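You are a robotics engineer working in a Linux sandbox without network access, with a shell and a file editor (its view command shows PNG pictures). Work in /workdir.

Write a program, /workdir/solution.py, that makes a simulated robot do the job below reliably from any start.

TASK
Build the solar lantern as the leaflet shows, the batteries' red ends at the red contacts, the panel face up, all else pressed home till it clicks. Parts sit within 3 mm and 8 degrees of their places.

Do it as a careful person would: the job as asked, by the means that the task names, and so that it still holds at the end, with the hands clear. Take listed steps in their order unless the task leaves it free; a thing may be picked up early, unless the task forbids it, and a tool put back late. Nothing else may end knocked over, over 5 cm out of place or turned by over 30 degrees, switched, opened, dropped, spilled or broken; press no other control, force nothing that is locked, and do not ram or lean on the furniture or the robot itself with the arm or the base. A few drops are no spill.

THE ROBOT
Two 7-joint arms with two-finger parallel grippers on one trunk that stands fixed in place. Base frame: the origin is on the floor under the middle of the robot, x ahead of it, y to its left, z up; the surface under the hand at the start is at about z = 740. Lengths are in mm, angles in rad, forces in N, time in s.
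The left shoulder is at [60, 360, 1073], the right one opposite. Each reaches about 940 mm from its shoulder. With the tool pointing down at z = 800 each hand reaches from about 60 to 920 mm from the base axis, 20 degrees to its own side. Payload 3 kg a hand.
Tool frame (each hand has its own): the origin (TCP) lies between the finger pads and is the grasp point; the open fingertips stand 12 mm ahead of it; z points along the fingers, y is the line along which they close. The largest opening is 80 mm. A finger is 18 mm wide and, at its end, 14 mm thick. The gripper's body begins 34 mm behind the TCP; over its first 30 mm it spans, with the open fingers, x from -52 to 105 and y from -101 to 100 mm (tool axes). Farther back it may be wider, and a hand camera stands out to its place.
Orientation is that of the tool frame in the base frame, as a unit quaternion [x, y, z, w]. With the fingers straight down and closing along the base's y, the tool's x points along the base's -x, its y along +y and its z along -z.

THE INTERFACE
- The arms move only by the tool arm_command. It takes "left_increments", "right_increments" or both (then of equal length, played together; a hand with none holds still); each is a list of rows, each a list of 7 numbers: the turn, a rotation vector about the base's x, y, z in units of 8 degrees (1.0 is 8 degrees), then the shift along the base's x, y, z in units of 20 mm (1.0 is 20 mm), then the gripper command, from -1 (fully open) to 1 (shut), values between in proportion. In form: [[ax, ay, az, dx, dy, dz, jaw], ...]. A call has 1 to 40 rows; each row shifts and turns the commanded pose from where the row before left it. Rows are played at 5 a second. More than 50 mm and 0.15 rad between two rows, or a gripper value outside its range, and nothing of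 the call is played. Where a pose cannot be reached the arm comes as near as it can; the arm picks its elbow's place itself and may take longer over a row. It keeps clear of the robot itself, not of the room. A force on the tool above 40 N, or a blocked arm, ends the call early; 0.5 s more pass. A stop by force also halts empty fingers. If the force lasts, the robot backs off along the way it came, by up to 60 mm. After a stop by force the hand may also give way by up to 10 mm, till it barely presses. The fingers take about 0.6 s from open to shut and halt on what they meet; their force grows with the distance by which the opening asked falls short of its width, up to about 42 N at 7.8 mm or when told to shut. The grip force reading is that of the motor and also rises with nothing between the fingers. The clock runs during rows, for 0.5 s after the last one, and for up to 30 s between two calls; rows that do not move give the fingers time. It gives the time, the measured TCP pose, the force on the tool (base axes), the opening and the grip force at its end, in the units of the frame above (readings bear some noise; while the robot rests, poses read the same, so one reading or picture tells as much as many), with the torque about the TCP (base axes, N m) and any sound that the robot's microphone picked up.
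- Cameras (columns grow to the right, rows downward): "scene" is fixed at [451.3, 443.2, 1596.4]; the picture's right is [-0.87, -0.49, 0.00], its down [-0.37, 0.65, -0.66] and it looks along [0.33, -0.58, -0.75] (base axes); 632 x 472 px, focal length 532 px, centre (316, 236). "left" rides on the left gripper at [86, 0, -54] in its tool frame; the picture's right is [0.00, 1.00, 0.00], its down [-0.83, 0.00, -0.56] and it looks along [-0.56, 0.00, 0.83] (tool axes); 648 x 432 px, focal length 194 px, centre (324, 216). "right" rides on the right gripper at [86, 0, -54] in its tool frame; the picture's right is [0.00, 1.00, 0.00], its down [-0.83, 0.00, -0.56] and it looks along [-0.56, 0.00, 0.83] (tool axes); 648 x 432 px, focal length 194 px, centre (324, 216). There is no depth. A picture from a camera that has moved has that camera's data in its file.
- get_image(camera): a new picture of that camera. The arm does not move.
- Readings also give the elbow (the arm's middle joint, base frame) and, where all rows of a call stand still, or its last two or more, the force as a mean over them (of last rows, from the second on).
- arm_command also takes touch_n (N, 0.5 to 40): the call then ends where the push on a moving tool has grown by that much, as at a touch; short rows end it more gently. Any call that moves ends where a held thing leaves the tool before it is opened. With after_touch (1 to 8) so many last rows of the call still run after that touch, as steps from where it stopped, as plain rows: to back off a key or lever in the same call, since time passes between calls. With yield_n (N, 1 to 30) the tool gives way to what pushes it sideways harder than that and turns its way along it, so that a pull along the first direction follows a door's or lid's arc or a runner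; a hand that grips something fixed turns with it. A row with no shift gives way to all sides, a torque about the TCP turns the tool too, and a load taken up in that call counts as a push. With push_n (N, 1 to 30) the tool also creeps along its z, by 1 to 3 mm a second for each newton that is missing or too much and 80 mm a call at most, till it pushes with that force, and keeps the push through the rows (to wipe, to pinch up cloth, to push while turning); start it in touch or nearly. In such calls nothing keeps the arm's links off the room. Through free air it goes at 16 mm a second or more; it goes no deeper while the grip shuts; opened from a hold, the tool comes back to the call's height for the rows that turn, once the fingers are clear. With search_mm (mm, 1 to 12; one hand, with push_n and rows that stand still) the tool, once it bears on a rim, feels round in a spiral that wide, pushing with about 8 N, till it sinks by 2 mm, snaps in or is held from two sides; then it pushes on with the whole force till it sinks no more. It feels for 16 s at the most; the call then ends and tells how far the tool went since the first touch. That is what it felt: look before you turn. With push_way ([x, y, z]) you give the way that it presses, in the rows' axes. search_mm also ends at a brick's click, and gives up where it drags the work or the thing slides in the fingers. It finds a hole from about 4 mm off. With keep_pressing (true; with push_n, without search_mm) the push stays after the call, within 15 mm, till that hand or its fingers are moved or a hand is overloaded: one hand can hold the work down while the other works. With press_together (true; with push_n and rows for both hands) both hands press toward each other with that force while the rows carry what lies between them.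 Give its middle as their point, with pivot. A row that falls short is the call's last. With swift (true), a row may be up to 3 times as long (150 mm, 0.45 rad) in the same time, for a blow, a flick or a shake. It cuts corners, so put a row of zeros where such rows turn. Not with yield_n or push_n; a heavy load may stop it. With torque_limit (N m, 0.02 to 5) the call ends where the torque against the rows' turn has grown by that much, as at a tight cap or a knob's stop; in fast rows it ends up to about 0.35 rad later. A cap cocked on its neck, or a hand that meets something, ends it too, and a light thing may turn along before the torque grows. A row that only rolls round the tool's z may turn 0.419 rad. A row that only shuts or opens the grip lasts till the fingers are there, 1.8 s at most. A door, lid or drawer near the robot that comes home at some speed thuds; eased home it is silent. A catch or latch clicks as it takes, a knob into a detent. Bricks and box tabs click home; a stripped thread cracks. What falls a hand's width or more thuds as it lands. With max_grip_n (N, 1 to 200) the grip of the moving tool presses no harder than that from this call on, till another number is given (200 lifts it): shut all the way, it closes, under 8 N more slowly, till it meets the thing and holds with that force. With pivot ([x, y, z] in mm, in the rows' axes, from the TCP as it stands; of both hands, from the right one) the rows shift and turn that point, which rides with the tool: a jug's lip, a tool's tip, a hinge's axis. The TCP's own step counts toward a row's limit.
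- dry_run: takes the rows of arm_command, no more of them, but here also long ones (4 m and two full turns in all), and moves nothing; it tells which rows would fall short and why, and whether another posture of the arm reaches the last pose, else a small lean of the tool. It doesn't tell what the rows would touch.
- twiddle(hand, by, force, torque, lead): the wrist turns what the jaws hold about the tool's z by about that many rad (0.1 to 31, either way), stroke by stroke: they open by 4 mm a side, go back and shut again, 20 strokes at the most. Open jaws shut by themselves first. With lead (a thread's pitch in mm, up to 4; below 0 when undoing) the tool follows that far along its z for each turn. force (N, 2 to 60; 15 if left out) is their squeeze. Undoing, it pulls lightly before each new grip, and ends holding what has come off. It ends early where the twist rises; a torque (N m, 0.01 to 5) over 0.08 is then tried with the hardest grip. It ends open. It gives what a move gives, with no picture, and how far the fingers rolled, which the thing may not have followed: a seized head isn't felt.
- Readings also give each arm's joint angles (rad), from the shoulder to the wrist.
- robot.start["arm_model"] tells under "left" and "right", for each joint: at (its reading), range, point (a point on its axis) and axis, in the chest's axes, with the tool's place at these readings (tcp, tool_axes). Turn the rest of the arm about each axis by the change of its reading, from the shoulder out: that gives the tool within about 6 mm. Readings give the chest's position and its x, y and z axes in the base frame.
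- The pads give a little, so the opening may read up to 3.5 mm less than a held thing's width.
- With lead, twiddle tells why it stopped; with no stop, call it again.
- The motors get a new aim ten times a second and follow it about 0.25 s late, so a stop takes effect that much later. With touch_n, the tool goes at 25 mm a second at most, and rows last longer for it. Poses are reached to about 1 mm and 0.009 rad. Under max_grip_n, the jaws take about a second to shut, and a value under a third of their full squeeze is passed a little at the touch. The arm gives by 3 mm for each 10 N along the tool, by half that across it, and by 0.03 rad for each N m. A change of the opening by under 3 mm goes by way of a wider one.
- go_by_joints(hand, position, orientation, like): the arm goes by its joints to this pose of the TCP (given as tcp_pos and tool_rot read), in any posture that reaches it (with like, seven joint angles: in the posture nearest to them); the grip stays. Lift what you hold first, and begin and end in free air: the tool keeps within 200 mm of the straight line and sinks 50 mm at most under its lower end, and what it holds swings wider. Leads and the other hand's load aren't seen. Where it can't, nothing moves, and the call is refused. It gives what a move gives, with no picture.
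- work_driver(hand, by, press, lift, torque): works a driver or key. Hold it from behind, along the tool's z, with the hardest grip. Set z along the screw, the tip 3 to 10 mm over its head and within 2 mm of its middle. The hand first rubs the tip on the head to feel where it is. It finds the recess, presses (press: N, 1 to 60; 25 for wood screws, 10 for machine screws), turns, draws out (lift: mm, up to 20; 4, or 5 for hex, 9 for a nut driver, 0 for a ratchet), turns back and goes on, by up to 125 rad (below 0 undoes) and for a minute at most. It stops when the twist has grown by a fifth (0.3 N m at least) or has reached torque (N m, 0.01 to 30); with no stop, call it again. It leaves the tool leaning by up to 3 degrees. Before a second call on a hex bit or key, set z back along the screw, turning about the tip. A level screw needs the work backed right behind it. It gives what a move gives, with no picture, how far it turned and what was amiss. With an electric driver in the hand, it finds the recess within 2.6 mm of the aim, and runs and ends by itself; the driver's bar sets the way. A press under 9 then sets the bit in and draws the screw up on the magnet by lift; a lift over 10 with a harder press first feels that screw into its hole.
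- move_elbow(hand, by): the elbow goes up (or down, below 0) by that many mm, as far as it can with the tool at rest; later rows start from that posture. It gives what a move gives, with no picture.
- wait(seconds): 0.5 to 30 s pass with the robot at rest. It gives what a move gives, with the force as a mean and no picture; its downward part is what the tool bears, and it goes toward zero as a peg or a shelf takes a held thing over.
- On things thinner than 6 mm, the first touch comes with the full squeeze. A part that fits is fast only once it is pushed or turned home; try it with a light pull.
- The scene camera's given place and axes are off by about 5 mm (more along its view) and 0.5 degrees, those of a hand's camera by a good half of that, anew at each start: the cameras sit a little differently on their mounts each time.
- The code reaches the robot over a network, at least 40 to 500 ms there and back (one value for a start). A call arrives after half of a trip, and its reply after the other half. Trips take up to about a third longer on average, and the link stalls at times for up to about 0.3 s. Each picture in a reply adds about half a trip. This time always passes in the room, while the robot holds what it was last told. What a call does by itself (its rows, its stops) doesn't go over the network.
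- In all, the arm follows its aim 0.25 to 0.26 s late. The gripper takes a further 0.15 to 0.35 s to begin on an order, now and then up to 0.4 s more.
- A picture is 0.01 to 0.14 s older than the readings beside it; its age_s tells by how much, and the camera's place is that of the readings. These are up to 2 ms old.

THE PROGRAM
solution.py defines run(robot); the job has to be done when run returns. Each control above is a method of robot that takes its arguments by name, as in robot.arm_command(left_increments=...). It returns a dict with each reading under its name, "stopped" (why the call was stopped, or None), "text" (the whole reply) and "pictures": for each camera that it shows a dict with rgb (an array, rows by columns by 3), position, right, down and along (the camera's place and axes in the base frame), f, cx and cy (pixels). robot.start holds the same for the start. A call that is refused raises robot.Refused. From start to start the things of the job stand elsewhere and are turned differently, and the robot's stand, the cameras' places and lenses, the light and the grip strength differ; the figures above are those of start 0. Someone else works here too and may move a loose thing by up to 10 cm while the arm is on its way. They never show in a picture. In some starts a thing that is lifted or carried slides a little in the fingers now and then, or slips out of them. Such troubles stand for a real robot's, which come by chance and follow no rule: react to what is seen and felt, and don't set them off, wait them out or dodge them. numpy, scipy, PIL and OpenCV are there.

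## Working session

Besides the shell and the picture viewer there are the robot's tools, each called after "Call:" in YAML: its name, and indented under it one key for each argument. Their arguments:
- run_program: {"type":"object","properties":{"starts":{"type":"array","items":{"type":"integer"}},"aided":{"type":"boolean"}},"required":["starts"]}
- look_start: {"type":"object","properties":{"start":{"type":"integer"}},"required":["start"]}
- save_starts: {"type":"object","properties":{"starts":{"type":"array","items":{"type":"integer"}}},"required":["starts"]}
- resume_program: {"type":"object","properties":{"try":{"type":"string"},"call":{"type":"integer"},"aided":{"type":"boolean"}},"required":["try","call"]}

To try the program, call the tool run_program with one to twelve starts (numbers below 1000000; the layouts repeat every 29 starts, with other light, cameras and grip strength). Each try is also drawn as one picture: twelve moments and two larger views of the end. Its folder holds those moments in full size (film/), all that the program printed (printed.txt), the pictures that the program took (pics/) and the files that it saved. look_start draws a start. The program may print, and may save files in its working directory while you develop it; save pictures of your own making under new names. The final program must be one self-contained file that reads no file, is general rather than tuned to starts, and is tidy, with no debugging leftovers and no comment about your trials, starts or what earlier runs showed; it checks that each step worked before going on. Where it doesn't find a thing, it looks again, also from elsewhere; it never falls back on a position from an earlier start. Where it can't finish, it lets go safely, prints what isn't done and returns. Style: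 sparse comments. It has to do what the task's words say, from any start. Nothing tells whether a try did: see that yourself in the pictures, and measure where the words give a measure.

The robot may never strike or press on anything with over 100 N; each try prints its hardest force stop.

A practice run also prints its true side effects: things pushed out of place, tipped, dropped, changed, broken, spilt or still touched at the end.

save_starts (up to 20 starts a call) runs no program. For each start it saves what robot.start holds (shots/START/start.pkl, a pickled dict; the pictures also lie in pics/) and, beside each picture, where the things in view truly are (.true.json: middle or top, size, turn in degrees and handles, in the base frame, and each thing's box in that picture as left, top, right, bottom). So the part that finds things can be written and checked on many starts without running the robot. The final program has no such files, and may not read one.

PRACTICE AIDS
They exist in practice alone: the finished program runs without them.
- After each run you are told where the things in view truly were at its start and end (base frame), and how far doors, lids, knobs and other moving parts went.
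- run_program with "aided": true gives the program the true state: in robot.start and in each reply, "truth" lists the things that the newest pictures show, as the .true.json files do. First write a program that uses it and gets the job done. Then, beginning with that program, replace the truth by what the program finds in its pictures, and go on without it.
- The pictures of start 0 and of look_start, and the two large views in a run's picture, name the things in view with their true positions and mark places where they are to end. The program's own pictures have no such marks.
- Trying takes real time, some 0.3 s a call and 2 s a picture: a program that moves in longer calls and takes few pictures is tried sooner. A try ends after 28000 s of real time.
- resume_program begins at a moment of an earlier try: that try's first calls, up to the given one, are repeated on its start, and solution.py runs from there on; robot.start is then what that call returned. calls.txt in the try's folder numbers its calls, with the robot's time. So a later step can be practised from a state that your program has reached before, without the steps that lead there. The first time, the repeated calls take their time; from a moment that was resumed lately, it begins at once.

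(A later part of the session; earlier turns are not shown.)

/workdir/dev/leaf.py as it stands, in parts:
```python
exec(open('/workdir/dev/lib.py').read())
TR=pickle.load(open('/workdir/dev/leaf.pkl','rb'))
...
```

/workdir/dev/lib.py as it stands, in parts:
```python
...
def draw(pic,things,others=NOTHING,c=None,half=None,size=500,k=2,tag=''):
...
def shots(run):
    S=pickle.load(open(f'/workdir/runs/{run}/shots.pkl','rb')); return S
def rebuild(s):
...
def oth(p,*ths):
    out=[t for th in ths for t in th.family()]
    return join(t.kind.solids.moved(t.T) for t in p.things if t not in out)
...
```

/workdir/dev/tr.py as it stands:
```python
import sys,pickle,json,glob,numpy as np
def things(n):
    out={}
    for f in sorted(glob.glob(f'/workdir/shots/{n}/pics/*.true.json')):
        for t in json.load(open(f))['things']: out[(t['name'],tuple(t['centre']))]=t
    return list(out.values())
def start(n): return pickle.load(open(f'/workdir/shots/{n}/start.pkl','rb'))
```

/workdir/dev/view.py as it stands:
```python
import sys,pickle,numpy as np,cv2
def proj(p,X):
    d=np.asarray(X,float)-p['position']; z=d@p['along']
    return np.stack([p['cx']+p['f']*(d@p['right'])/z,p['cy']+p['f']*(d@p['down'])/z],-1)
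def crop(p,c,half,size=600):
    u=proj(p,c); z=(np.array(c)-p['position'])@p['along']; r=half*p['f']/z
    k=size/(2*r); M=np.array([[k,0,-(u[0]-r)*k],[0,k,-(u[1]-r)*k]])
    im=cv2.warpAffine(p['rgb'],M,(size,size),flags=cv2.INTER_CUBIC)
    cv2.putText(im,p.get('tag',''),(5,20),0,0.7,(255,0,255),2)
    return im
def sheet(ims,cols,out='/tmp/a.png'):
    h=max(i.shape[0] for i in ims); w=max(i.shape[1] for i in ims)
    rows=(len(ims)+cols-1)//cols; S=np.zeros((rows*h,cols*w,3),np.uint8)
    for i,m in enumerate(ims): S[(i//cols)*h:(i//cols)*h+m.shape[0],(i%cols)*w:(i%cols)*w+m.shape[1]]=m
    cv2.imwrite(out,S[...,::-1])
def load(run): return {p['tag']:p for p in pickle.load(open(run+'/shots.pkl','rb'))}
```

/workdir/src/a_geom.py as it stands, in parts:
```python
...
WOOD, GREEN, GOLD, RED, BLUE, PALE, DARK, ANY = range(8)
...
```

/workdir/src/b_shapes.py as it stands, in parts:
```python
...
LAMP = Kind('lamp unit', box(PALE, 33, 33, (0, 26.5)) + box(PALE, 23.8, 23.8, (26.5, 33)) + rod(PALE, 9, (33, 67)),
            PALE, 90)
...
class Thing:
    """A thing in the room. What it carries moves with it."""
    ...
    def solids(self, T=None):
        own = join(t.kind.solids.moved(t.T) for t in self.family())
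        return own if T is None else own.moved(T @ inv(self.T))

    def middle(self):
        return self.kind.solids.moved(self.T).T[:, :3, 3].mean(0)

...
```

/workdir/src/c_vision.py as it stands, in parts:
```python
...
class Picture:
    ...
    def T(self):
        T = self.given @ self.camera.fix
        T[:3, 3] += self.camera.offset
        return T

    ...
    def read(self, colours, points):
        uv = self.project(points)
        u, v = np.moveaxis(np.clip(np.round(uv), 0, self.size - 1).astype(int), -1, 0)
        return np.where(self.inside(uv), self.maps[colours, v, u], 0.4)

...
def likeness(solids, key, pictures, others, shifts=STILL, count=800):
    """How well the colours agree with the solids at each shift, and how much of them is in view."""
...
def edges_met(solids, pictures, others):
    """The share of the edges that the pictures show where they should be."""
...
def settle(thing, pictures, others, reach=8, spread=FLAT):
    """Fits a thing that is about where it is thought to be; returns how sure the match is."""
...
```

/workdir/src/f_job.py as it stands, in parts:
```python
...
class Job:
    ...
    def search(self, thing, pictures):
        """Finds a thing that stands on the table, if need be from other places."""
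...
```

Call:
run_program:
  starts: [2,7,13,18,22,27]
  aided: true

```text
start 2: the program ran to its end; ended at 2893 s after 946 calls; force stops 0; side effects: none; picture: runs/042_start2/film.png
truly, at the start (base frame, mm): lantern foot middle [707.0, -108.0, 756.0], turned -88.0 degrees; lantern solar panel middle [680.0, 71.0, 756.0], turned -80.0 degrees; red-ended battery middle [662.0, 173.0, 753.0], turned 10.0 degrees; red-ended battery middle [670.0, 129.0, 753.0], turned 10.0 degrees; lamp unit middle [788.0, 29.0, 774.0], turned -92.0 degrees; opal shade middle [803.0, 216.0, 776.0], turned -101.0 degrees; corner post middle [801.0, -242.0, 804.0], turned -74.0 degrees; corner post middle [812.0, -280.0, 804.0], turned -74.0 degrees; corner post middle [823.0, -319.0, 804.0], turned -74.0 degrees; corner post middle [834.0, -357.0, 804.0], turned -74.0 degrees; lantern roof middle [630.0, -264.0, 754.0], turned -66.0 degrees; panel frame middle [683.0, -420.0, 748.0], turned -80.0 degrees; parts rest middle [672.0, 114.0, 747.0], turned -80.0 degrees; post holder middle [818.0, -300.0, 752.0], turned -74.0 degrees
truly, at the end (base frame, mm): lantern foot middle [709.0, -109.0, 756.0], turned -88.0 degrees; lantern solar panel middle [679.0, 73.0, 756.0], turned -76.0 degrees; red-ended battery middle [724.0, -108.0, 767.0], turned -88.0 degrees; red-ended battery middle [694.0, -109.0, 768.0], turned -87.0 degrees; lamp unit middle [697.0, -2.0, 765.0], turned 98.0 degrees; opal shade middle [803.0, 216.0, 776.0], turned -101.0 degrees; corner post middle [801.0, -242.0, 804.0], turned -74.0 degrees; corner post middle [812.0, -280.0, 804.0], turned -74.0 degrees; corner post middle [823.0, -319.0, 804.0], turned -74.0 degrees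; corner post middle [834.0, -357.0, 804.0], turned -74.0 degrees; lantern roof middle [630.0, -264.0, 754.0], turned -66.0 degrees; panel frame middle [683.0, -420.0, 748.0], turned -80.0 degrees
                                                                                                                                                                                                                                                                                                                                                                                                                                                                                                                                                                                                                                                                                                                                                                                                                                                                                                                                                                                                                                                                                                                                                                                                                                                                                                                                                                                                                                                                                                                                                                                                                                                                                                                                                                                                                                                                                                                                                                                                                                                                                                                                                                                                                                                                                           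                                                                                                                                                                                                                                                                                                       .

start 7: the program ran to its end; ended at 699 s after 376 calls; force stops 0; side effects: none; picture: runs/042_start7/film.png
truly, at the start (base frame, mm): lantern foot middle [773.0, -116.0, 756.0], turned -92.0 degrees; lantern solar panel middle [690.0, 116.0, 756.0], turned -85.0 degrees; red-ended battery middle [681.0, 220.0, 753.0], turned 5.0 degrees; red-ended battery middle [685.0, 175.0, 753.0], turned 5.0 degrees; lamp unit middle [810.0, 71.0, 774.0], turned -115.0 degrees; opal shade middle [810.0, 172.0, 776.0], turned -119.0 degrees; corner post middle [830.0, -288.0, 804.0], turned -91.0 degrees; corner post middle [829.0, -328.0, 804.0], turned -91.0 degrees; corner post middle [828.0, -367.0, 804.0], turned -91.0 degrees; corner post middle [827.0, -407.0, 804.0], turned -91.0 degrees; lantern roof middle [723.0, -261.0, 754.0], turned -79.0 degrees; panel frame middle [578.0, -386.0, 748.0], turned -89.0 degrees; parts rest middle [686.0, 160.0, 747.0], turned -85.0 degrees; post holder middle [828.0, -347.0, 752.0], turned -91.0 degrees
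truly, at the end (base frame, mm): lantern foot middle [772.0, -115.0, 756.0], turned -91.0 degrees; lantern solar panel middle [690.0, 115.0, 756.0], turned -85.0 degrees; lamp unit middle [772.0, -115.0, 790.0], turned 179.0 degrees; opal shade middle [772.0, -115.0, 818.0], turned -91.0 degrees; corner post middle [830.0, -288.0, 804.0], turned -91.0 degrees; corner post middle [829.0, -328.0, 804.0], turned -91.0 degrees; corner post middle [828.0, -367.0, 804.0], turned -91.0 degrees; corner post middle [821.0, -96.0, 760.0], turned -1.0 degrees; lantern roof middle [723.0, -261.0, 754.0], turned -79.0 degrees; panel frame middle [578.0, -386.0, 748.0], turned -89.0 degrees
                                                                                                                                                                                                                                                                                                                                                                                                                                                                                                                                                                                                                                                                                                                                                                                                                                                                                                                                                                                                                                                                                                                                                                                                                                                                                                                                                                                                                                                                                                                                                                                                                                                                                                                                                                               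                                                                                                                                                                                                                                                                                                                                                                                                                                                                                                                                                                                                                                                                                                                                                                                                                   .

start 13: the program ran to its end; ended at 2053 s after 857 calls; force stops 0; side effects: none; picture: runs/042_start13/film.png
truly, at the start (base frame, mm): lantern foot middle [703.0, -82.0, 756.0], turned -104.0 degrees; lantern solar panel middle [613.0, 80.0, 756.0], turned -93.0 degrees; red-ended battery middle [619.0, 184.0, 753.0], turned -3.0 degrees; red-ended battery middle [616.0, 139.0, 753.0], turned -3.0 degrees; lamp unit middle [844.0, 42.0, 774.0], turned -92.0 degrees; opal shade middle [791.0, 210.0, 776.0], turned -72.0 degrees; corner post middle [794.0, -200.0, 804.0], turned -96.0 degrees; corner post middle [790.0, -240.0, 804.0], turned -96.0 degrees; corner post middle [786.0, -280.0, 804.0], turned -96.0 degrees; corner post middle [782.0, -320.0, 804.0], turned -96.0 degrees; lantern roof middle [649.0, -232.0, 754.0], turned -84.0 degrees; panel frame middle [600.0, -337.0, 748.0], turned -91.0 degrees; parts rest middle [616.0, 124.0, 747.0], turned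 -93.0 degrees; post holder middle [788.0, -260.0, 752.0], turned -96.0 degrees
truly, at the end (base frame, mm): lantern foot middle [603.0, -97.0, 756.0], turned -102.0 degrees; lantern solar panel middle [626.0, -16.0, 741.0], turned 78.0 degrees; lamp unit middle [603.0, -97.0, 790.0], turned 168.0 degrees; opal shade middle [603.0, -97.0, 818.0], turned -102.0 degrees; corner post middle [553.0, -129.0, 803.0], turned 3.0 degrees; corner post middle [635.0, -146.0, 803.0], turned -86.0 degrees; corner post middle [570.0, -47.0, 803.0], turned -72.0 degrees; corner post middle [652.0, -64.0, 803.0], turned -72.0 degrees; lantern roof middle [603.0, -97.0, 861.0], turned -102.0 degrees; panel frame middle [600.0, -337.0, 748.0], turned -91.0 degrees; parts rest middle [615.0, 123.0, 747.0], turned -93.0 degrees
                                                                                                                                                                                                                                                                                                                                                                                                                                                                                                                                                                                                                                                                                                                                                                                                                                                                                                                                                                                                                                                                                                                                                                                                                                                                                                                                                                                                                                                                                                                                                                                                                                    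                                                                                                                                                                                                                                                                                                                                                                                                                                                                                                                                                                                                                                                                                                                                                                                                                                                                                                                                                              .

start 18: the program ran to its end; ended at 998 s after 518 calls; force stops 0; side effects: none; picture: runs/042_start18/film.png
truly, at the start (base frame, mm): lantern foot middle [708.0, -76.0, 756.0], turned -64.0 degrees; lantern solar panel middle [601.0, 92.0, 756.0], turned -106.0 degrees; red-ended battery middle [630.0, 192.0, 753.0], turned -16.0 degrees; red-ended battery middle [617.0, 148.0, 753.0], turned -16.0 degrees; lamp unit middle [768.0, 118.0, 774.0], turned -110.0 degrees; opal shade middle [859.0, 226.0, 776.0], turned -81.0 degrees; corner post middle [845.0, -213.0, 804.0], turned -91.0 degrees; corner post middle [844.0, -253.0, 804.0], turned -91.0 degrees; corner post middle [844.0, -293.0, 804.0], turned -91.0 degrees; corner post middle [843.0, -333.0, 804.0], turned -91.0 degrees; lantern roof middle [704.0, -282.0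, 754.0], turned -115.0 degrees; panel frame middle [707.0, -428.0, 748.0], turned -114.0 degrees; parts rest middle [613.0, 134.0, 747.0], turned -106.0 degrees; post holder middle [844.0, -273.0, 752.0], turned -91.0 degrees
truly, at the end (base frame, mm): lantern foot middle [707.0, -75.0, 756.0], turned -64.0 degrees; lantern solar panel middle [601.0, 90.0, 756.0], turned -106.0 degrees; lamp unit middle [707.0, -75.0, 790.0], turned -153.0 degrees; opal shade middle [707.0, -75.0, 818.0], turned -154.0 degrees; corner post middle [688.0, -131.0, 803.0], turned -64.0 degrees; corner post middle [726.0, -18.0, 803.0], turned -49.0 degrees; corner post middle [764.0, -94.0, 803.0], turned -109.0 degrees; corner post middle [877.0, -41.0, 744.0], turned -161.0 degrees; lantern roof middle [704.0, -282.0, 754.0], turned -115.0 degrees; panel frame middle [707.0, -428.0, 748.0], turned -114.0 degrees; parts rest middle [612.0, 133.0, 747.0], turned -106.0 degrees
                                                                                                                                                                                                                                                                                                                                                                                                                                                                                                                                                                                                                                                                                                                                                                                                                                                                                                                                                                                                                                                                                                                                                                                                                                                                                                                                                                                                                                                                          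                                                                                                                                                                                                                                                                                                                                                                                                                                                                                                                                                                                                                                                                                                                                                                                                                                                                                                                                                                                                                                                                                                                        .

start 22: the program ran to its end; ended at 1331 s after 685 calls; force stops 0; side effects: none; picture: runs/042_start22/film.png
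truly, at the start (base frame, mm): lantern foot middle [744.0, -78.0, 756.0], turned -110.0 degrees; lantern solar panel middle [649.0, 105.0, 756.0], turned -92.0 degrees; red-ended battery middle [652.0, 209.0, 753.0], turned -2.0 degrees; red-ended battery middle [651.0, 164.0, 753.0], turned -2.0 degrees; lamp unit middle [757.0, 94.0, 774.0], turned -118.0 degrees; opal shade middle [787.0, 189.0, 776.0], turned -98.0 degrees; corner post middle [840.0, -289.0, 804.0], turned -104.0 degrees; corner post middle [830.0, -328.0, 804.0], turned -104.0 degrees; corner post middle [821.0, -367.0, 804.0], turned -104.0 degrees; corner post middle [811.0, -406.0, 804.0], turned -104.0 degrees; lantern roof middle [650.0, -281.0, 754.0], turned -96.0 degrees; panel frame middle [730.0, -396.0, 748.0], turned -87.0 degrees; parts rest middle [651.0, 149.0, 747.0], turned -92.0 degrees; post holder middle [826.0, -348.0, 752.0], turned -104.0 degrees
truly, at the end (base frame, mm): lantern foot middle [745.0, -78.0, 756.0], turned -111.0 degrees; lantern solar panel middle [745.0, -78.0, 872.0], turned -112.0 degrees; lamp unit middle [745.0, -78.0, 790.0], turned 160.0 degrees; opal shade middle [745.0, -78.0, 818.0], turned -111.0 degrees; corner post middle [720.0, -23.0, 803.0], turned -111.0 degrees; corner post middle [770.0, -132.0, 803.0], turned -96.0 degrees; corner post middle [799.0, -53.0, 803.0], turned -95.0 degrees; corner post middle [691.0, -102.0, 803.0], turned -5.0 degrees; lantern roof middle [745.0, -78.0, 861.0], turned -111.0 degrees; panel frame middle [745.0, -78.0, 869.0], turned -21.0 degrees; parts rest middle [651.0, 148.0, 747.0], turned -92.0 degrees
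                                                                                                                                                                                                                                                                                                                                                                                                                                                                                                                                                                                                                                                                                                                                                                                                                                                                                                                                                                                                                                                                                                                                                                                                                                                                                                                                                                                                                                                                                                                                                                                                                                                                                                                                                                                                                                                                                                                                                                                                                                                                                                                                                                                                                                                                                                                                                                                                                                                                                                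                                                                                                  .

start 27: the program ran to its end; ended at 1711 s after 798 calls; force stops 0; side effects: none; picture: runs/042_start27/film.png
truly, at the start (base frame, mm): lantern foot middle [762.0, -124.0, 756.0], turned -84.0 degrees; lantern solar panel middle [686.0, 106.0, 756.0], turned -91.0 degrees; red-ended battery middle [688.0, 210.0, 753.0], turned -1.0 degrees; red-ended battery middle [687.0, 165.0, 753.0], turned -1.0 degrees; lamp unit middle [677.0, -4.0, 774.0], turned -88.0 degrees; opal shade middle [802.0, 181.0, 776.0], turned -109.0 degrees; corner post middle [799.0, -250.0, 804.0], turned -64.0 degrees; corner post middle [816.0, -285.0, 804.0], turned -64.0 degrees; corner post middle [834.0, -321.0, 804.0], turned -64.0 degrees; corner post middle [852.0, -357.0, 804.0], turned -64.0 degrees; lantern roof middle [663.0, -268.0, 754.0], turned -95.0 degrees; panel frame middle [678.0, -391.0, 748.0], turned -61.0 degrees; parts rest middle [687.0, 150.0, 747.0], turned -91.0 degrees
truly, at the end (base frame, mm): lantern foot middle [761.0, -125.0, 756.0], turned -83.0 degrees; lantern solar panel middle [761.0, -125.0, 872.0], turned -83.0 degrees; lamp unit middle [761.0, -125.0, 790.0], turned -174.0 degrees; opal shade middle [761.0, -125.0, 818.0], turned 96.0 degrees; corner post middle [715.0, -88.0, 803.0], turned -14.0 degrees; corner post middle [808.0, -162.0, 803.0], turned -53.0 degrees; corner post middle [798.0, -78.0, 803.0], turned -39.0 degrees; corner post middle [725.0, -171.0, 803.0], turned -53.0 degrees; lantern roof middle [761.0, -125.0, 861.0], turned -84.0 degrees; panel frame middle [761.0, -125.0, 869.0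], turned -84.0 degrees; parts rest middle [651.0, 171.0, 747.0], turned -86.0 degrees
                                                                                                                                                                                                                                                                                                                                                                                                                                                                                                                                                                                                                                                                                                                                                                                                                                                                                                                                                                                                                                                                                                                                                                                                                                                                                                                                                                                                                                                                                                                                                                                                                                                                                                                                                                                                                                                                                                                                                                                                                                                                                                                                                                                                                                                                                                                                                                                                         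                                                                                                                                                                                         .
```

```bash
cd /workdir && export OMP_NUM_THREADS=1; N=2300 python3 dev/sm.py 042; for s in 2 7 13 18; do echo == $s; grep -a -E "Not done|trying again|DEVDROP" runs/042_start$s/printed.txt | cut -c1-200 | head -30; done
```

```text
042_start13  |BAr DD battery tu0.92 h(battery a 0.93) FOUND(0.0 [ 0.5 -0.5 -0. ] yaw -0.2 truetilt 78) U |BAr h(foot a 0.67) |BAl tP* |LAlR t |BAl tP* |LAl DD lamp U tu0.84 h(lamp u 0.58) FOUND(15.7 [-0.2 -0.1 0.2] yaw 0.1 truetilt 15) |LAl tP* |SHl t C(T,0.87,2.4) [shade] t* U |POr DD post tu0.77 h(post a 0.76) FOUND(90.3 [ 1.9 0.8 -1.7] yaw 0.0 truetilt 90) |POr t*P |POr tP* |POr t*P NOPLAN tt tu0.78 h(post a 0.98) FOUND(90.0 [-0.1 -0.2 -0.1] yaw 0.0 truetilt 90) RAKED True |POl t*P |ROr t C(T,0.89,1.5) [roof ] t4* |PVl tu0.79 h(solar p 0.04) FOUND(1.9 [ 0.2 -0.2 1.2] yaw 0.8 truetilt 0) U |PVr {#545T} DD solar U tu0.39 h(solar p 0.00) tu0.29 h(solar p 0.00) U tu0.33 h(solar p 0.00) tu0.32 h(solar p 0.00) tu0.43 h(solar p 0.00) tu0.33 h(solar p 0.00) !retrieve cannot find the solar panel! U tu0.38 h(solar p 0.00) tu0.34 h(solar p 0.00) U tu0.31 h(solar p 0.00) U tu0.43 h(solar p 0.00) tu0.29 h(solar p 0.00) tu0.69 h(solar p 0.00) FOUND(179.1 [ 174.6 -187.4 2. ] yaw -83.4 truetilt 180) NOPLAN RAKED False !approach no way to bring the solar panel to its pl! NOPLAN RAKED False !approach no way to bring the solar panel to its pl! NOPLAN RAKED False !approach no way to bring the solar panel to its pl! !fill no way to bring the solar panel to its place! Not done: solar panel, panel frame (no way to bring the solar panel to its place) END 2053|2010
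042_start18  |BAr DD battery U tu0.91 h(battery a 0.91) FOUND(0.0 [0.2 0.1 0. ] yaw 0.6 truetilt 2) |BAl tP* |BAl tP* |LAl h(lamp u 0.97) |LAl DD lamp U U tu0.88 h(lamp u 0.96) FOUND(0.0 [-0.1 -0.2 0. ] yaw -0.0 truetilt 0) |LAl tP* |SHl tt C(T,0.76,2.2) [shade] t4* |POr {#259T} DD post tu0.73 h(post a 0.96) FOUND(90.0 [ 0.2 -0.9 -0.1] yaw -0.0 truetilt 90) U |POr t*P |POr tP* |POr tP* NOPLAN RAKED False !approach no way to bring the post to its place! NOPLAN RAKED False !approach no way to bring the post to its place! NOPLAN RAKED False !approach no way to bring the post to its place! NOPLAN RAKED False !approach no way to bring the post to its place! NOPLAN RAKED False !approach no way to bring the post to its place! !fill no way to bring the post to its place! Not done: post, roof, solar panel, panel frame (no way to bring the post to its place) END 998|983
042_start2  |BAr DD battery U tu0.87 h(battery a 0.92) FOUND(0.0 [ 0.2 -0.7 0. ] yaw -0.6 truetilt 169) U |BAr t !take the fingers met something over the battery! tu0.88 h(battery a 0.92) FOUND(0.0 [ 0.3 -0.7 0. ] yaw -0.2 truetilt 169) U |BAr tP* |BAr tPP C(F,0.86,6.6) !deliver the battery is not seen in its seat! tu0.86 h(battery a 0.00) FOUND(2.9 [ 0.3 -0.4 -0.1] yaw -0.3 truetilt 115) [batte] t16* |LAl DD lamp U U tu0.87 h(lamp u 0.40) FOUND(119.3 [-0.1 -0.6 0.5] yaw 0.1 truetilt 120) |LAlR h(lamp u 0.24) tu0.88 h(lamp u 0.40) FOUND(119.5 [-0.1 -0.8 0.4] yaw -0.2 truetilt 120) |LAlR h(lamp u 0.00) tu0.86 h(lamp u 0.41) FOUND(119.4 [-0.2 -0.8 0.3] yaw 0.5 truetilt 120) |LAlR h(lamp u 0.00) tu0.87 h(lamp u 0.38) FOUND(119.5 [-0.3 -0.8 0.5] yaw -0.3 truetilt 120) |LAlR h(lamp u 0.21) tu0.88 h(lamp u 0.38) FOUND(119.5 [-0.4 -1. 0.4] yaw -0.3 truetilt 120) |LAlR h(lamp u 0.47) tu0.87 h(lamp u 0.39) FOUND(119.6 [-0.4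 -1. 0.5] yaw -0.3 truetilt 120) |LAlR h(lamp u 0.21) tu0.88 h(lamp u 0.41) FOUND(119.5 [-0.2 -1. 0.2] yaw -0.1 truetilt 120) |LAlR h(lamp u 0.00) tu0.87 h(lamp u 0.41) FOUND(119.5 [-0.2 -0.9 0.2] yaw -0.2 truetilt 120) |LAlR h(lamp u 0.45) tu0.86 h(lamp u 0.38) FOUND(119.5 [-0.2 -1.1 0.3] yaw -0.3 truetilt 120) |LAlR h(lamp u 0.27) tu0.88 h(lamp u 0.40) FOUND(119.5 [-0.2 -0.8 0.3] yaw -0.3 truetilt 120) |LAlR h(lamp u 0.24) tu0.88 h(lamp u 0.39) FOUND(119.5 [-0.2 -0.8 0.3] yaw -0.2 truetilt 120) !approach the lamp unit does not stay put! U |LAlR h(lamp u 0.00) tu0.87 h(lamp u 0.40) FOUND(119.5 [-0.3 -0.9 0.3] yaw -0.2 truetilt 120) |LAlR h(lamp u 0.00) tu0.88 h(lamp u 0.41) FOUND(119.5 [-0.2 -0.8 0.3] yaw -0.2 truetilt 120) |LAlR h(lamp u 0.02) tu0.88 h(lamp u 0.42) FOUND(119.5 [-0.1 -0.8 0.4] yaw -0.2 truetilt 120) |LAlR h(lamp u 0.00) tu0.84 h(lamp u 0.41) FOUND(119.3 [-0.2 -0.8 0.2] yaw -0.2 truetilt 120) |LAlR h(lamp u 0.22) tu0.87 h(lamp u 0.41) FOUND(119.5 [-0.3 -1. 0.3] yaw -0.3 truetilt 120) |LAlR h(lamp u 0.20) tu0.87 h(lamp u 0.42) FOUND(119.5 [-0.4 -0.8 0.7] yaw -0.2 truetilt 120) |LAlR h(lamp u 0.40) tu0.87 h(lamp u 0.39) FOUND(119.5 [-0.3 -0.9 0.3] yaw -0.1 truetilt 120) |LAlR h(lamp u 0.21) tu0.87 h(lamp u 0.40) FOUND(119.5 [-0.1 -0.8 0.1] yaw -0.1 truetilt 120) |LAlR h(lamp u 0.20) tu0.88 h(lamp u 0.40) FOUND(119.4 [-0.1 -0.7 0.2] yaw -0.1 truet
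042_start22  |BAr DD battery U tu0.90 h(battery a 0.92) FOUND(0.0 [-0.4 -0.1 -0. ] yaw -0.3 truetilt 56) |BAlR t |BAr tP* |BArR t |BAr tP* |LAl DD lamp tu0.89 h(lamp u 0.96) FOUND(0.0 [ 0.3 -0.4 0. ] yaw 0.1 truetilt 0) |LAl tP* |SHl t C(T,0.83,1.8) [shade] t* U |POr DD post tu0.91 h(post a 0.96) FOUND(90.0 [-0.3 0.5 -0.1] yaw 0.0 truetilt 90) |POr tP* |POr t*P |POr t*P NOPLAN tt tu0.77 h(post a 0.85) FOUND(90.0 [ 1.3 0.5 -0.1] yaw 0.0 truetilt 90) RAKED True |POrR !take the post slipped out! U tu0.78 h(post a 0.88) FOUND(90.0 [ 1.1 0.9 -0.1] yaw -0.0 truetilt 90) |POrR slid(6,-1,-1°) t U |POr !take the post slipped out! tu0.83 h(post a 0.92) FOUND(90.0 [ 0.3 0.9 -0.1] yaw 0.0 truetilt 90) U |POr t*P |ROr t C(T,0.89,2.2) [roof ] t3* |PVr DD solar tu0.79 h(solar p 0.01) FOUND(1.6 [-1. 0.1 1.1] yaw 0.1 truetilt 0) U |PVr t C(T,0.60,2.3) |FRr t C(T,0.91,1.8) [panel] tt* END 1331|1283
042_start27  |BAr DD battery tu0.74 h(battery a 0.00) FOUND(1.2 [ 0.1 -0.8 0.3] yaw -0.5 truetilt 59) |BAlR t U |BAr tPP* U NOPLAN tt tu0.91 h(battery a 0.70) FOUND(14.4 [ 0.4 -0.2 0.8] yaw 0.3 truetilt 53) RAKED True U |BAr h(parts r 0.88) |BAr tP* |LAr DD lamp U tu0.91 h(lamp u 0.96) FOUND(0.0 [ 0.4 0.4 -0. ] yaw 0.3 truetilt 0) U |LAr !take the lamp unit slipped out! tu0.90 h(lamp u 0.97) FOUND(0.0 [ 0.1 -0.2 -0. ] yaw 0.5 truetilt 0) U |LAr tP* |SHl {DROP #302} !carry the shade slipped out! tu0.94 h(shade a 0.96) FOUND(90.0 [-0.3 -0.6 0. ] yaw 22.2 truetilt 90) U |SHr t C(T,0.74,1.4) [shade] t4* |POr DD post tu0.71 h(post a 0.00) FOUND(98.5 [ 0.4 0.6 -0.8] yaw 0.0 truetilt 97) |POr t*P |POr t*P |POrR t |POr tP* |POr {DROP #544T} !carry the post slipped out! U tu0.86 h(post a 0.97) FOUND(90.0 [ 0.3 2.5 -0.1] yaw 0.0 truetilt 90) U |POr tPtP* |ROr t C(T,0.85,1.3) [roof ] t6* |PVr tu0.79 h(solar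 p 0.57) FOUND(18.4 [ 0.1 -0.4 0.2] yaw 0.9 truetilt 19) U |PVr {#680T} DD solar U tu0.74 h(solar p 0.95) FOUND(0.0 [-0.1 0.1 0.5] yaw -0.1 truetilt 0) U |PVr t C(T,0.55,2.8) |FRr t3p C(T,0.87,1.8) [panel] t3* [lamp ] t* END 1711|1604
042_start7  |BAlR t |BAr DD battery tu0.89 h(battery a 0.87) FOUND(1.2 [-0.3 0.3 0.9] yaw -0.6 truetilt 138) |BAr tP* U |BAr tP* |LAl DD lamp tu0.84 h(lamp u 0.95) FOUND(0.0 [-0. 0.7 0. ] yaw -0.1 truetilt 0) |LAl t*P U |SHl t C(T,0.78,2.2) [shade] tt* |POr {#255T} DD post tu0.82 h(post a 0.00) FOUND(90.2 [-0.4 1. 0.2] yaw -0.0 truetilt 90) NOPLAN RAKED False !approach no way to bring the post to its place! NOPLAN RAKED False U !approach no way to bring the post to its place! NOPLAN RAKED False !approach no way to bring the post to its place! NOPLAN RAKED False !approach no way to bring the post to its place! !fill no way to bring the post to its place! Not done: post, post, post, post, roof, solar panel, panel frame (no way to bring the post to its place) END 699|727
== 2
[80|103] DEVDROP battery 11 22 [707.9 -46.4 834.7]
the battery slipped out; trying again
the fingers met something over the battery; trying again
the battery is not seen in its seat; trying again
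[490|480] DEVDROP lamp unit 6 8 [ 708.2 -108.4  863. ]
the lamp unit slipped out; trying again
the lamp unit does not stay put; trying again
the lamp unit does not stay put; trying again
the lamp unit does not stay put; trying again
the lamp unit does not stay put; trying again
Not done: lamp unit, shade, post, post, post, post, roof, solar panel, panel frame (the lamp unit does not stay put)
== 7
[114|145] DEVDROP battery 3 8 [ 755.7 -119.4  818.6]
the battery slipped out; trying again
[294|329] DEVDROP lamp unit 1 15 [802.8  32.7 838.5]
the lamp unit slipped out; trying again
[461|508] DEVDROP post 14 18 [812.6 -79.9 983.5]
the post slipped out; trying again
no way to bring the post to its place; trying again
no way to bring the post to its place; trying again
no way to bring the post to its place; trying again
no way to bring the post to its place; trying again
Not done: post, post, post, post, roof, solar panel, panel frame (no way to bring the post to its place)
== 13
[85|109] DEVDROP battery 10 23 [678.8  -1.6 827.4]
the battery slipped out; trying again
[365|382] DEVDROP lamp unit 10 14 [604.6 -91.8 861.4]
the lamp unit slipped out; trying again
[603|606] DEVDROP post 6 9 [651.9 -64.6 981. ]
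the post slipped out; trying again
[1198|1198] DEVDROP solar panel 8 11 [604.6 -94.7 932.6]
the solar panel slipped out; trying again
cannot find the solar panel; trying again
no way to bring the solar panel to its place; trying again
no way to bring the solar panel to its place; trying again
no way to bring the solar panel to its place; trying again
Not done: solar panel, panel frame (no way to bring the solar panel to its place)
== 18
[73|88] DEVDROP battery 5 11 [708.4 -46.7 845.9]
the battery slipped out; trying again
[272|292] DEVDROP lamp unit 7 13 [713.4 -64.6 884.3]
the lamp unit slipped out; trying again
[503|518] DEVDROP post 12 15 [763.1 -92.6 981.7]
the post slipped out; trying again
no way to bring the post to its place; trying again
no way to bring the post to its place; trying again
no way to bring the post to its place; trying again
no way to bring the post to its place; trying again
no way to bring the post to its place; trying again
Not done: post, roof, solar panel, panel frame (no way to bring the post to its place)
```

```bash
cd /workdir && cat dev/lib.py; cat dev/debug.py; cat dev/pl.sh; ls dev
```

```text
import sys,time; sys.path.insert(0,'/workdir/dev')
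import glob
for f in sorted(glob.glob('/workdir/src/[a-y]_*.py')): exec(compile(open(f).read(),f,'exec'))
from view import sheet,crop
from tr import *
np.set_printoptions(suppress=True,precision=2,linewidth=200)
NAMES={'lantern foot':FOOT,'lantern solar panel':PANEL,'red-ended battery':BATTERY,'lamp unit':LAMP,'opal shade':SHADE,'corner post':POST,'lantern roof':ROOF,'panel frame':FRAME,'post holder':HOLDER,'parts rest':REST,'leaflet':LEAFLET}
def tool_of(s,h):
    T=pose(s[h+'_tcp_pos']); T[:3,:3]=Rotation.from_quat(s[h+'_tool_rot']).as_matrix(); return T
def picture(cam,shot,s,h):
    p=Picture(cam,shot,np.array(s[h+'_tcp_pos']),join(gripper(s[k+'_grip_width']).moved(tool_of(s,k)) for k in HANDS)[np.arange(18)!=(7 if h=='left' else 16)]); p.rgb=shot['rgb']; return p
def yaw_of(T): return np.degrees(np.arctan2(T[1,0],T[0,0]))
def draw(pic,things,others=NOTHING,c=None,half=None,size=500,k=2,tag=''):
    if c is None: o=np.zeros(2); im=cv2.resize(pic.rgb,None,fx=k,fy=k,interpolation=cv2.INTER_CUBIC); sh=.5
    else:
        u=pic.project(np.array(c)[None])[0]; r=half*pic.f/apply(inv(pic.T),c)[2]; k=size/2/r; o=u-r; sh=0
        im=cv2.warpAffine(pic.rgb,np.array([[k,0,-o[0]*k],[0,k,-o[1]*k]]),(size,size),flags=cv2.INTER_CUBIC)
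    for t in things:
        P,uv,n,_=clear_edges(t.solids(),pic,others+join(x.solids() for x in things if x is not t))
        for q in (uv+sh-o)*k-sh: cv2.circle(im,(int(q[0]*16),int(q[1]*16)),16,(255,0,255),-1,cv2.LINE_AA,4)
    cv2.putText(im,tag,(5,20),0,0.6,(255,0,255),2)
    return im
KINDS={k.name:k for k in NAMES.values()}
def shots(run):
    S=pickle.load(open(f'/workdir/runs/{run}/shots.pkl','rb')); return S
def rebuild(s):
    s=dict(s); s['rgb']=cv2.imdecode(s['rgb'],cv2.IMREAD_UNCHANGED)
    cam=Camera(); cam.tint=s['tint']; p=picture(cam,s,s['state'],s['cam']); cam.fix=s['fix'].copy(); cam.offset=s['offset'].copy(); cam.count=50
    p.robot=gripper(s['state'][s['cam']+'_grip_width']).moved(tool_of(s['state'],s['cam']))[:-2]+join(gripper(s['state'][k+'_grip_width']).moved(tool_of(s['state'],k)) for k in HANDS if k!=s['cam'])
    p.tag=s['tag']; p.truth=s['truth']; p.tool=tool_of(s['state'],s['cam']); p.state=s['state']
    p.things=[Thing(KINDS[n],T.copy()) for n,T,c,h in s['things']]; p.held=None
    for t,(n,T,c,h) in zip(p.things,s['things']):
        if c is not None: t.ride(p.things[c])
        if h: p.held=t
    return p
def oth(p,*ths):
    out=[t for th in ths for t in th.family()]
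    return join(t.kind.solids.moved(t.T) for t in p.things if t not in out)
def near(p,kind,to=None):
    to=p.tool[:3,3] if to is None else to
    return min((t for t in p.things if t.kind is kind),key=lambda t:np.linalg.norm(t.middle()[:2]-to[:2]))
def dims(make,par,groups,free_pose=(1,1,0,0,0,1),radii=(4,3,2,1.5,1.5,1.5),quiet=False):
    """groups: list of [T, [(pic,others),...], free_pose?]; fits par and each T."""
    keys=list(par); par=dict(par)
    for radius in radii:
        S0=make(par); dS=[make({**par,k:par[k]+.01}) for k in keys]; rows=[]; offs=[]; n=len(keys)+6*len(groups)
        for gi,g in enumerate(groups):
            T=g[0]
            for pic,others in g[1]:
                W=S0.moved(T); P,uv,N,_=clear_edges(W,pic,others)
                if not len(P): continue
                q=np.einsum('mji,mnj->mni',W.T[:,:3,:3],P[None]-W.T[:,None,:3,3])/W.half[:,None]
                aq=np.abs(q); srt=np.sort(aq,2)
                rad=np.hypot(q[...,0],q[...,1])
                e=np.where(W.rod[:,None],np.abs(rad-1)+np.maximum(aq[...,2]-1,0)*5,np.abs(srt[...,2]-1)+np.abs(srt[...,1]-1))
                own=e.argmin(0); qq=q[own,np.arange(len(P))]
                off,st=find_edges(pic,uv,N,radius)
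                c=apply(inv(pic.T),P); gg=np.c_[N,-(N*c[:,:2]).sum(1)/c[:,2]]*pic.f/c[:,2:]; way=gg@pic.T[:3,:3].T
                J=np.zeros((len(P),n))
                for k,S in enumerate(dS):
                    M=S.moved(T); P2=np.einsum('nij,nj->ni',M.T[own,:3,:3],qq*M.half[own])+M.T[own,:3,3]
                    J[:,k]=((P2-P)/.01*way).sum(1)
                J[:,len(keys)+6*gi:len(keys)+6*gi+6]=np.c_[way,np.radians(np.cross(P-T[:3,3],way))]*np.array(g[2] if len(g)>2 else free_pose)
                rows.append(J[st>6]); offs.append(off[st>6])
        J=np.vstack(rows); off=np.concatenate(offs); x=np.zeros(n)
        for sc in (radius,radius/2,radius/3,radius/4,radius/4):
            Wt=J.T/(1+((off-J@x)/sc)**2); H=Wt@J+np.eye(n)*.5; x=np.linalg.solve(H,Wt@off)
        for k,key in enumerate(keys): par[key]+=x[k]
        for gi,g in enumerate(groups):
            d=x[len(keys)+6*gi:][:6]; g[0]=shifted(turned(g[0],d[3:],g[0][:3,3]),d[:3])
    sd=np.sqrt(np.diag(np.linalg.inv(H)))*.4
    print('med',np.median(abs(off-J@x)).round(2),len(off),' '.join(f'{k}={par[k]:.2f}±{s:.2f}' for k,s in zip(keys,sd)))
    if not quiet:
        for g in groups: print('   ',g[0][:3,3],round(yaw_of(g[0]),1))
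    return par
class FakeRobot:
    class Refused(Exception): pass
    def __init__(s,st): s.start=st
    def dry_run(s,**k): return {'text':'ok'}
def mkjob(p):
    job=Job(FakeRobot(p.state)); job.things=p.things; job.foot=next(t for t in p.things if t.kind is FOOT); job.park=lambda arm:None
    used=[inv(job.foot.T)@t.T for t in job.foot.load]
    job.steps=[s for s in STEPS if not any(np.linalg.norm(s[1][:3,3]-u[:3,3])<1 for u in used)]
    return job


# ======== practice-only wrapper
import pickle, time, traceback
np.set_printoptions(suppress=True, precision=1, linewidth=220)
_NAMES = {'lantern foot': FOOT, 'lantern solar panel': PANEL, 'red-ended battery': BATTERY, 'lamp unit': LAMP, 'opal shade': SHADE, 'corner post': POST, 'lantern roof': ROOF, 'panel frame': FRAME, 'post holder': HOLDER, 'parts rest': REST}
_MID = {FOOT: 16.5, PANEL: 1.5, BATTERY: 7, LAMP: 34, SHADE: 36, POST: 59, ROOF: 13.5, FRAME: 8.5, HOLDER: 12.5, REST: 7.5}
_shots, _dbg = [], {'tag': '', 'truth': None, 'job': None, 't0': time.time()}
def _yaw(T): return np.degrees(np.arctan2(T[1, 0], T[0, 0]))
def _log(*a): print(f"[{_dbg['job'].link.state['time']:.0f}|{time.time() - _dbg['t0']:.0f}]", *a, flush=True)
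def _err(th):
    c = apply(th.T, (0, 0, _MID.get(th.kind, 0))); s = f"{th.kind.name} at {c} yaw {_yaw(th.T):.1f} tilt {np.degrees(np.arccos(min(1, th.T[2, 2]))):.1f}"
    tt = [t for t in _dbg['truth'] or [] if _NAMES.get(t['name']) is th.kind]
    if tt:
        t = min(tt, key=lambda t: np.linalg.norm(c - t['centre'])); per = th.kind.period or 1e-6
        s += f" ERR {c - t['centre']} yaw {(_yaw(th.T) - t['yaw'] + per / 2) % per - per / 2:.1f} truetilt {t['tilt']}"
    return s
def _wrap(cls, name, after=None, tag=True):
    f = getattr(cls, name) if cls else globals()[name]
    def g(*a, **k):
        old = _dbg['tag']
        if tag: _dbg['tag'] = name
        try: r = f(*a, **k)
        except Trouble as e:
            if not getattr(e, 'said', 0): _log('TROUBLE in', name, e); e.said = 1
            raise
        finally: _dbg['tag'] = old
        if after: after(r, *a, **k)
        return r
    setattr(cls, name, g) if cls else globals().__setitem__(name, g)
class _Spy:
    def __init__(s, r): s._r = r; s.n = 0
    def __getattr__(s, k):
        v = getattr(s._r, k)
        if k in ('start', 'Refused'): return v
        def g(**kw):
            rep = v(**kw); s.n += 1
            if k == 'get_image':
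                _dbg['truth'] = rep.get('truth'); _dbg['shot'] = dict(rep['pictures'][kw['camera']])
            if k == 'dry_run' and 'fall short' in rep['text']: _log('dry', rep['text'][:200])
            if k == 'arm_command':
                h = [x for x in HANDS if x + '_increments' in kw][0]; o = {a: b for a, b in kw.items() if 'incr' not in a and a != 'push_way'}
                if o or rep.get('heard') or rep['stopped']:
                    _log(f"   #{s.n} {h[0]} {o} at {rep[h + '_tcp_pos']} F {rep[h + '_wrist_force']} w {rep[h + '_grip_width']} {rep.get('heard') or ''} {(rep['stopped'] or '').replace('the force on the tool changed by as much as was asked', 'touch')[:70 if 'as much as' not in (rep['stopped'] or '') else 38]}")
            return rep
        return g
def _looked(pic, job, arm):
    s = _dbg['shot']; s.update(tag=f"{len(_shots)}_{_dbg['tag']}", cam=arm.hand, truth=_dbg['truth'], fix=arm.camera.fix.copy(), offset=arm.camera.offset.copy(), tint=arm.camera.tint,
        state={k: v for k, v in job.link.state.items() if k not in ('pictures', 'text', 'truth', 'arm_model')}, call=job.link.robot.n,
        things=[(t.kind.name, t.T.copy(), job.things.index(t.carrier) if t.carrier else None, any(a.held is t for a in job.arms)) for t in job.things])
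    s['rgb'] = cv2.imencode('.png', s['rgb'])[1]; _shots.append(s)
_wrap(Job, 'look', _looked, tag=False)
def _surveyed(r, job):
    for a in job.arms: _log('fix', a.hand, a.camera.fix[:3, 3], turn_between(np.eye(4), a.camera.fix) * 10, a.camera.offset)
    for t in job.things:
        if not t.carrier: _log('  ', _err(t))
_wrap(Job, 'survey', _surveyed)
_wrap(Job, 'choose', lambda r, job, *a: _log('NOPLAN') if r is None else _log(f"PLAN {r.part.kind.name} {r.arm.hand} last={r.seat is not None} cost {r.cost:.1f} lean {tilt(r.part.T @ r.grasp):.0f} then {tilt(r.goal @ r.grasp):.0f} tilted {tilt(r.goal @ DOWN):.0f} to {r.goal[:3, 3]} call {job.link.robot.n}"))
_wrap(Job, 'locate', lambda r, job, th, *a: th.carrier or _log(f"  pic {len(_shots) - 1} sure {_dbg.get('sure', 0):.2f}", _err(th)), tag=False)
_wrap(None, 'settle', lambda r, *a, **k: _dbg.__setitem__('sure', r), tag=False)
_wrap(None, 'hunt', lambda r, th, *a, **k: _dbg['tag'] not in ('survey', 'calibrate') and _log(f'  hunt {r:.2f}', _err(th)), tag=False)
_wrap(None, 'tumbled', lambda r, th, place, *a, **k: _log(f'  tumbled {r:.2f} pic {len(_shots) - 1} from {place}', _err(th)), tag=False)
_wrap(Job, 'retrieve', lambda r, job, th, *a: _log('  RETRIEVED', _err(th)))
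_wrap(Job, 'rake', lambda r, job, th: _log('  RAKED', r))
_wrap(Arm, 'unfold', lambda r, arm, T: _log('  UNFOLD', arm.hand, arm.state[arm.hand + '_joint angles']), tag=False)
_wrap(None, 'in_fingers', lambda r, *a, **k: _dbg.__setitem__('held', r), tag=False)
_wrap(Job, 'measure', lambda r, job, plan, *a, **k: (arm := plan.arm, _log(f"  pic {len(_shots) - 1} foot {_dbg.get('sure', 0):.2f}", _err(job.foot)[5:]), _log(f"     held {_dbg['held']:.2f} w {arm.width} slid {(inv(arm.grasp) @ _dbg['grasp'])[:3, 3]} {turn_between(np.eye(4), inv(arm.grasp) @ _dbg['grasp'])}", _err(arm.held))), tag=False)
_wrap(Job, 'take', lambda r, job, plan: _dbg.__setitem__('grasp', plan.arm.grasp), tag=False)
_wrap(Job, 'watch', lambda r, job, plan: _log('  watch', [(h.T[:3, 3], round(heading(h.T)), round(tilt(h.T))) for h in r[1:]], 'worker', round(heading(plan.arm.T))), tag=False)
_wrap(None, 'sureness', lambda r, *a, **k: _dbg.__setitem__('ness', r), tag=False)
_wrap(Job, 'confirm', lambda r, job, plan, arms: _log(f"  CONFIRM {r} clicked False sure {_dbg['ness']:.2f} misfit {plan.part.misfit(job.target(plan)):.1f}", _err(plan.part)), tag=False)
_wrap(Job, 'fill', lambda r, job: _log(f'FILLED {job.foot.load[-1].kind.name} snaps {job.link.snaps} pops {job.link.pops}'), tag=False)
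_th = Job.thumb
def _th2(job, part, force): _log('THUMB', part.kind.name, force); _th(job, part, force)
Job.thumb = _th2
for _n in _EXTRA: _wrap(Job, _n)
_run, _init = run, Job.__init__
def _init2(job, robot): _dbg['job'] = job; _init(job, robot)
Job.__init__ = _init2
def run(robot):
    try: _run(_Spy(robot))
    except Exception: traceback.print_exc(file=__import__('sys').stdout)
    finally:
        pickle.dump(_shots, open('shots.pkl', 'wb')); _log('END pictures', len(_shots), 'calls', _dbg['job'].link.robot.n); print(' ' * 3000 + '.')
_mv, _fl, _aims = Arm.move, Arm.feel, []
def _mv2(arm, *goals, **k):
    _mv(arm, *goals, **k)
    _aims.append(('move', _dbg['tag'], arm.hand, arm.held and arm.held.kind.name, goals[-1], arm.T, arm.aim, arm.doubt, k.get('step', 42)))
def _fl2(arm, length, force, step, way=-UP):
    a = arm.aim; r = _fl(arm, length, force, step, way)
    _aims.append(('touch' if r else 'feel', _dbg['tag'], arm.hand, arm.held and arm.held.kind.name, shifted(a, length * way), arm.T, arm.aim, arm.doubt, step)); return r
Arm.move, Arm.feel = _mv2, _fl2
_run3 = run
def run(robot):
    try: _run3(robot)
    finally: pickle.dump(_aims, open('aims.pkl', 'wb'))
#!/bin/bash
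# pl.sh run : the log without tracebacks
grep -v -E '^  (File|  )|^ *\.?$|^Traceback' /workdir/runs/$1/printed.txt | sed -e 's/ truetilt 0$//' -e 's/ tilt 0.0 / /' -e "s/, 'yield_n': 2//" -e 's/stopped in row [0-9]* ([a-z]* hand): //' -e 's/  */ /g' | cut -c1-${2:-170}
base0.py
base1.py
debug.py
ed.py
ex1.py
ex2.py
ex3.py
ex4.py
leaf.pkl
leaf.py
lib.py
mc.py
meas.py
pl.sh
sm.py
tr.py
view.py
x_a.py
x_align.py
x_base.py
x_drop.py
x_pop.py
x_pull.py
```

```bash
cd /workdir && export OMP_NUM_THREADS=1; python3 - <<'EOF'
import glob,re,collections
n=0; ev=[]
for d in sorted(glob.glob('runs/0*_start*')):
    b=int(d[5:8])
    if b<20: continue
    try: t=open(d+'/printed.txt',errors='ignore').read()
    except: continue
    if 'END pictures' not in t: continue
    n+=1
    L=t.splitlines(); last=-99
    for i,l in enumerate(L):
        if 'DEVDROP' in l: last=i
        m=re.search(r'TROUBLE in (\w+) the (.*) slipped out',l)
        if m and i-last>4:
            nxt=[x for x in L[i:i+60] if 'RETRIEVED' in x][:1]
            ev.append((d[5:],m.group(1),m.group(2),nxt[0][nxt[0].index(' at '):][:60] if nxt else '', 'DEV' if 'DEVDROP' in t else '', 'NOTDONE' if 'Not done' in t else ''))
print(n)
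for e in ev: print(*e)
print(collections.Counter(e[2] for e in ev))
EOF
```

```text
98
027_start1 take post   NOTDONE
027_start12 carry solar panel   
030_start27 insert solar panel  at [ 758.5 -124.   872.2] yaw -85.0 tilt 1.2  
035_start5 take post  at [ 828.2 -369.5  804.9] yaw -0.1 tilt 5.0 ERR [-0.8  0.5  DEV 
036_start46 carry solar panel  at [ 685.3 -333.5  741.7] yaw -111.3 tilt 176.7  NOTDONE
040_start13 carry post  at [567.8 -65.  743.9] yaw 27.2 tilt 90.0 ERR [-0.2  1.  -0 DEV NOTDONE
041_start62 carry roof  at [753.4 -45.8 862.9] yaw 86.4 tilt 0.1  
041_start72 insert battery  at [771.7 -80.5 772. ] yaw -58.9 tilt 2.5  
042_start22 take post  at [ 874.1 -483.1  743.9] yaw -38.5 tilt 90.0 ERR [ 1.1  0. DEV 
042_start22 take post  at [ 587.3 -120.1  743.9] yaw 115.7 tilt 90.0 ERR [ 0.3  0. DEV 
042_start27 take lamp unit  at [709.1 -11.2 774. ] yaw 60.5 tilt 0.0 ERR [ 0.1 -0.2 -0. DEV 
042_start27 carry shade  at [690.7  47.4 767. ] yaw -63.8 tilt 90.0 ERR [-0.3 -0.6   DEV 
042_start27 carry post  at [574.3  -9.5 743.9] yaw 95.4 tilt 90.0 ERR [ 0.3  2.5 -0 DEV 
Counter({'post': 6, 'solar panel': 3, 'roof': 1, 'battery': 1, 'lamp unit': 1, 'shade': 1})
```

```bash
cd /workdir && export OMP_NUM_THREADS=1; cat > /tmp/v.py <<'EOF'
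exec(open('/workdir/dev/lib.py').read())
S=shots('042_start2')
idx=[i for i,s in enumerate(S) if s['tag'].endswith('approach')]
print(len(S),[ (i,S[i]['tag']) for i in range(36,70)])
ims=[]
for i in range(len(S)):
    p=rebuild(S[i]); l=[t for t in p.things if t.kind is LAMP]
    if l and l[0].T[2,2]<0 and len(ims)<8:
        l=l[0]; o=oth(p,l); sc=likeness(l.solids(),PALE,[p],o)
        print(i,p.tag,sc,edges_met(l.solids(),[p],o), settle(Thing(LAMP,l.T),[p],o))
        ims.append(draw(p,[l],o,l.middle(),70,350,tag=str(i)))
cv2.imwrite('/tmp/o.png',np.vstack([np.hstack(ims[:4]),np.hstack(ims[4:8])])[...,::-1])
EOF
python3 /tmp/v.py
```

```text
296 [(36, '36_deliver'), (37, '37_deliver'), (38, '38_insert'), (39, '39_insert'), (40, '40_confirm'), (41, '41_confirm'), (42, '42_retrieve'), (43, '43_retrieve'), (44, '44_retrieve'), (45, '45_retrieve'), (46, '46_approach'), (47, '47_approach'), (48, '48_retrieve'), (49, '49_retrieve'), (50, '50_retrieve'), (51, '51_retrieve'), (52, '52_retrieve'), (53, '53_retrieve'), (54, '54_retrieve'), (55, '55_retrieve'), (56, '56_approach'), (57, '57_approach'), (58, '58_retrieve'), (59, '59_retrieve'), (60, '60_retrieve'), (61, '61_retrieve'), (62, '62_approach'), (63, '63_approach'), (64, '64_retrieve'), (65, '65_retrieve'), (66, '66_retrieve'), (67, '67_retrieve'), (68, '68_approach'), (69, '69_approach')]
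56 56_approach (array([0.87]), np.float64(1.0)) 0.7754010695187166 0.8771625997862099
57 57_approach (array([0.48]), np.float64(0.7167919799498746)) 0.375 0.38815190318513415
58 58_retrieve (array([0.75]), np.float64(1.0)) 0.4327485380116959 0.8658114716516926
59 59_retrieve (array([0.59]), np.float64(1.0)) 0.43636363636363634 0.7304681940694362
60 60_retrieve (array([0.7]), np.float64(1.0)) 0.28191489361702127 0.817880757644045
61 61_retrieve (array([0.83]), np.float64(1.0)) 0.5808823529411765 0.846851256582828
62 62_approach (array([0.88]), np.float64(1.0)) 0.8042328042328042 0.8928768439012716
63 63_approach (array([0.45]), np.float64(0.707808564231738)) 0.4685714285714286 0.4157879003176107
```

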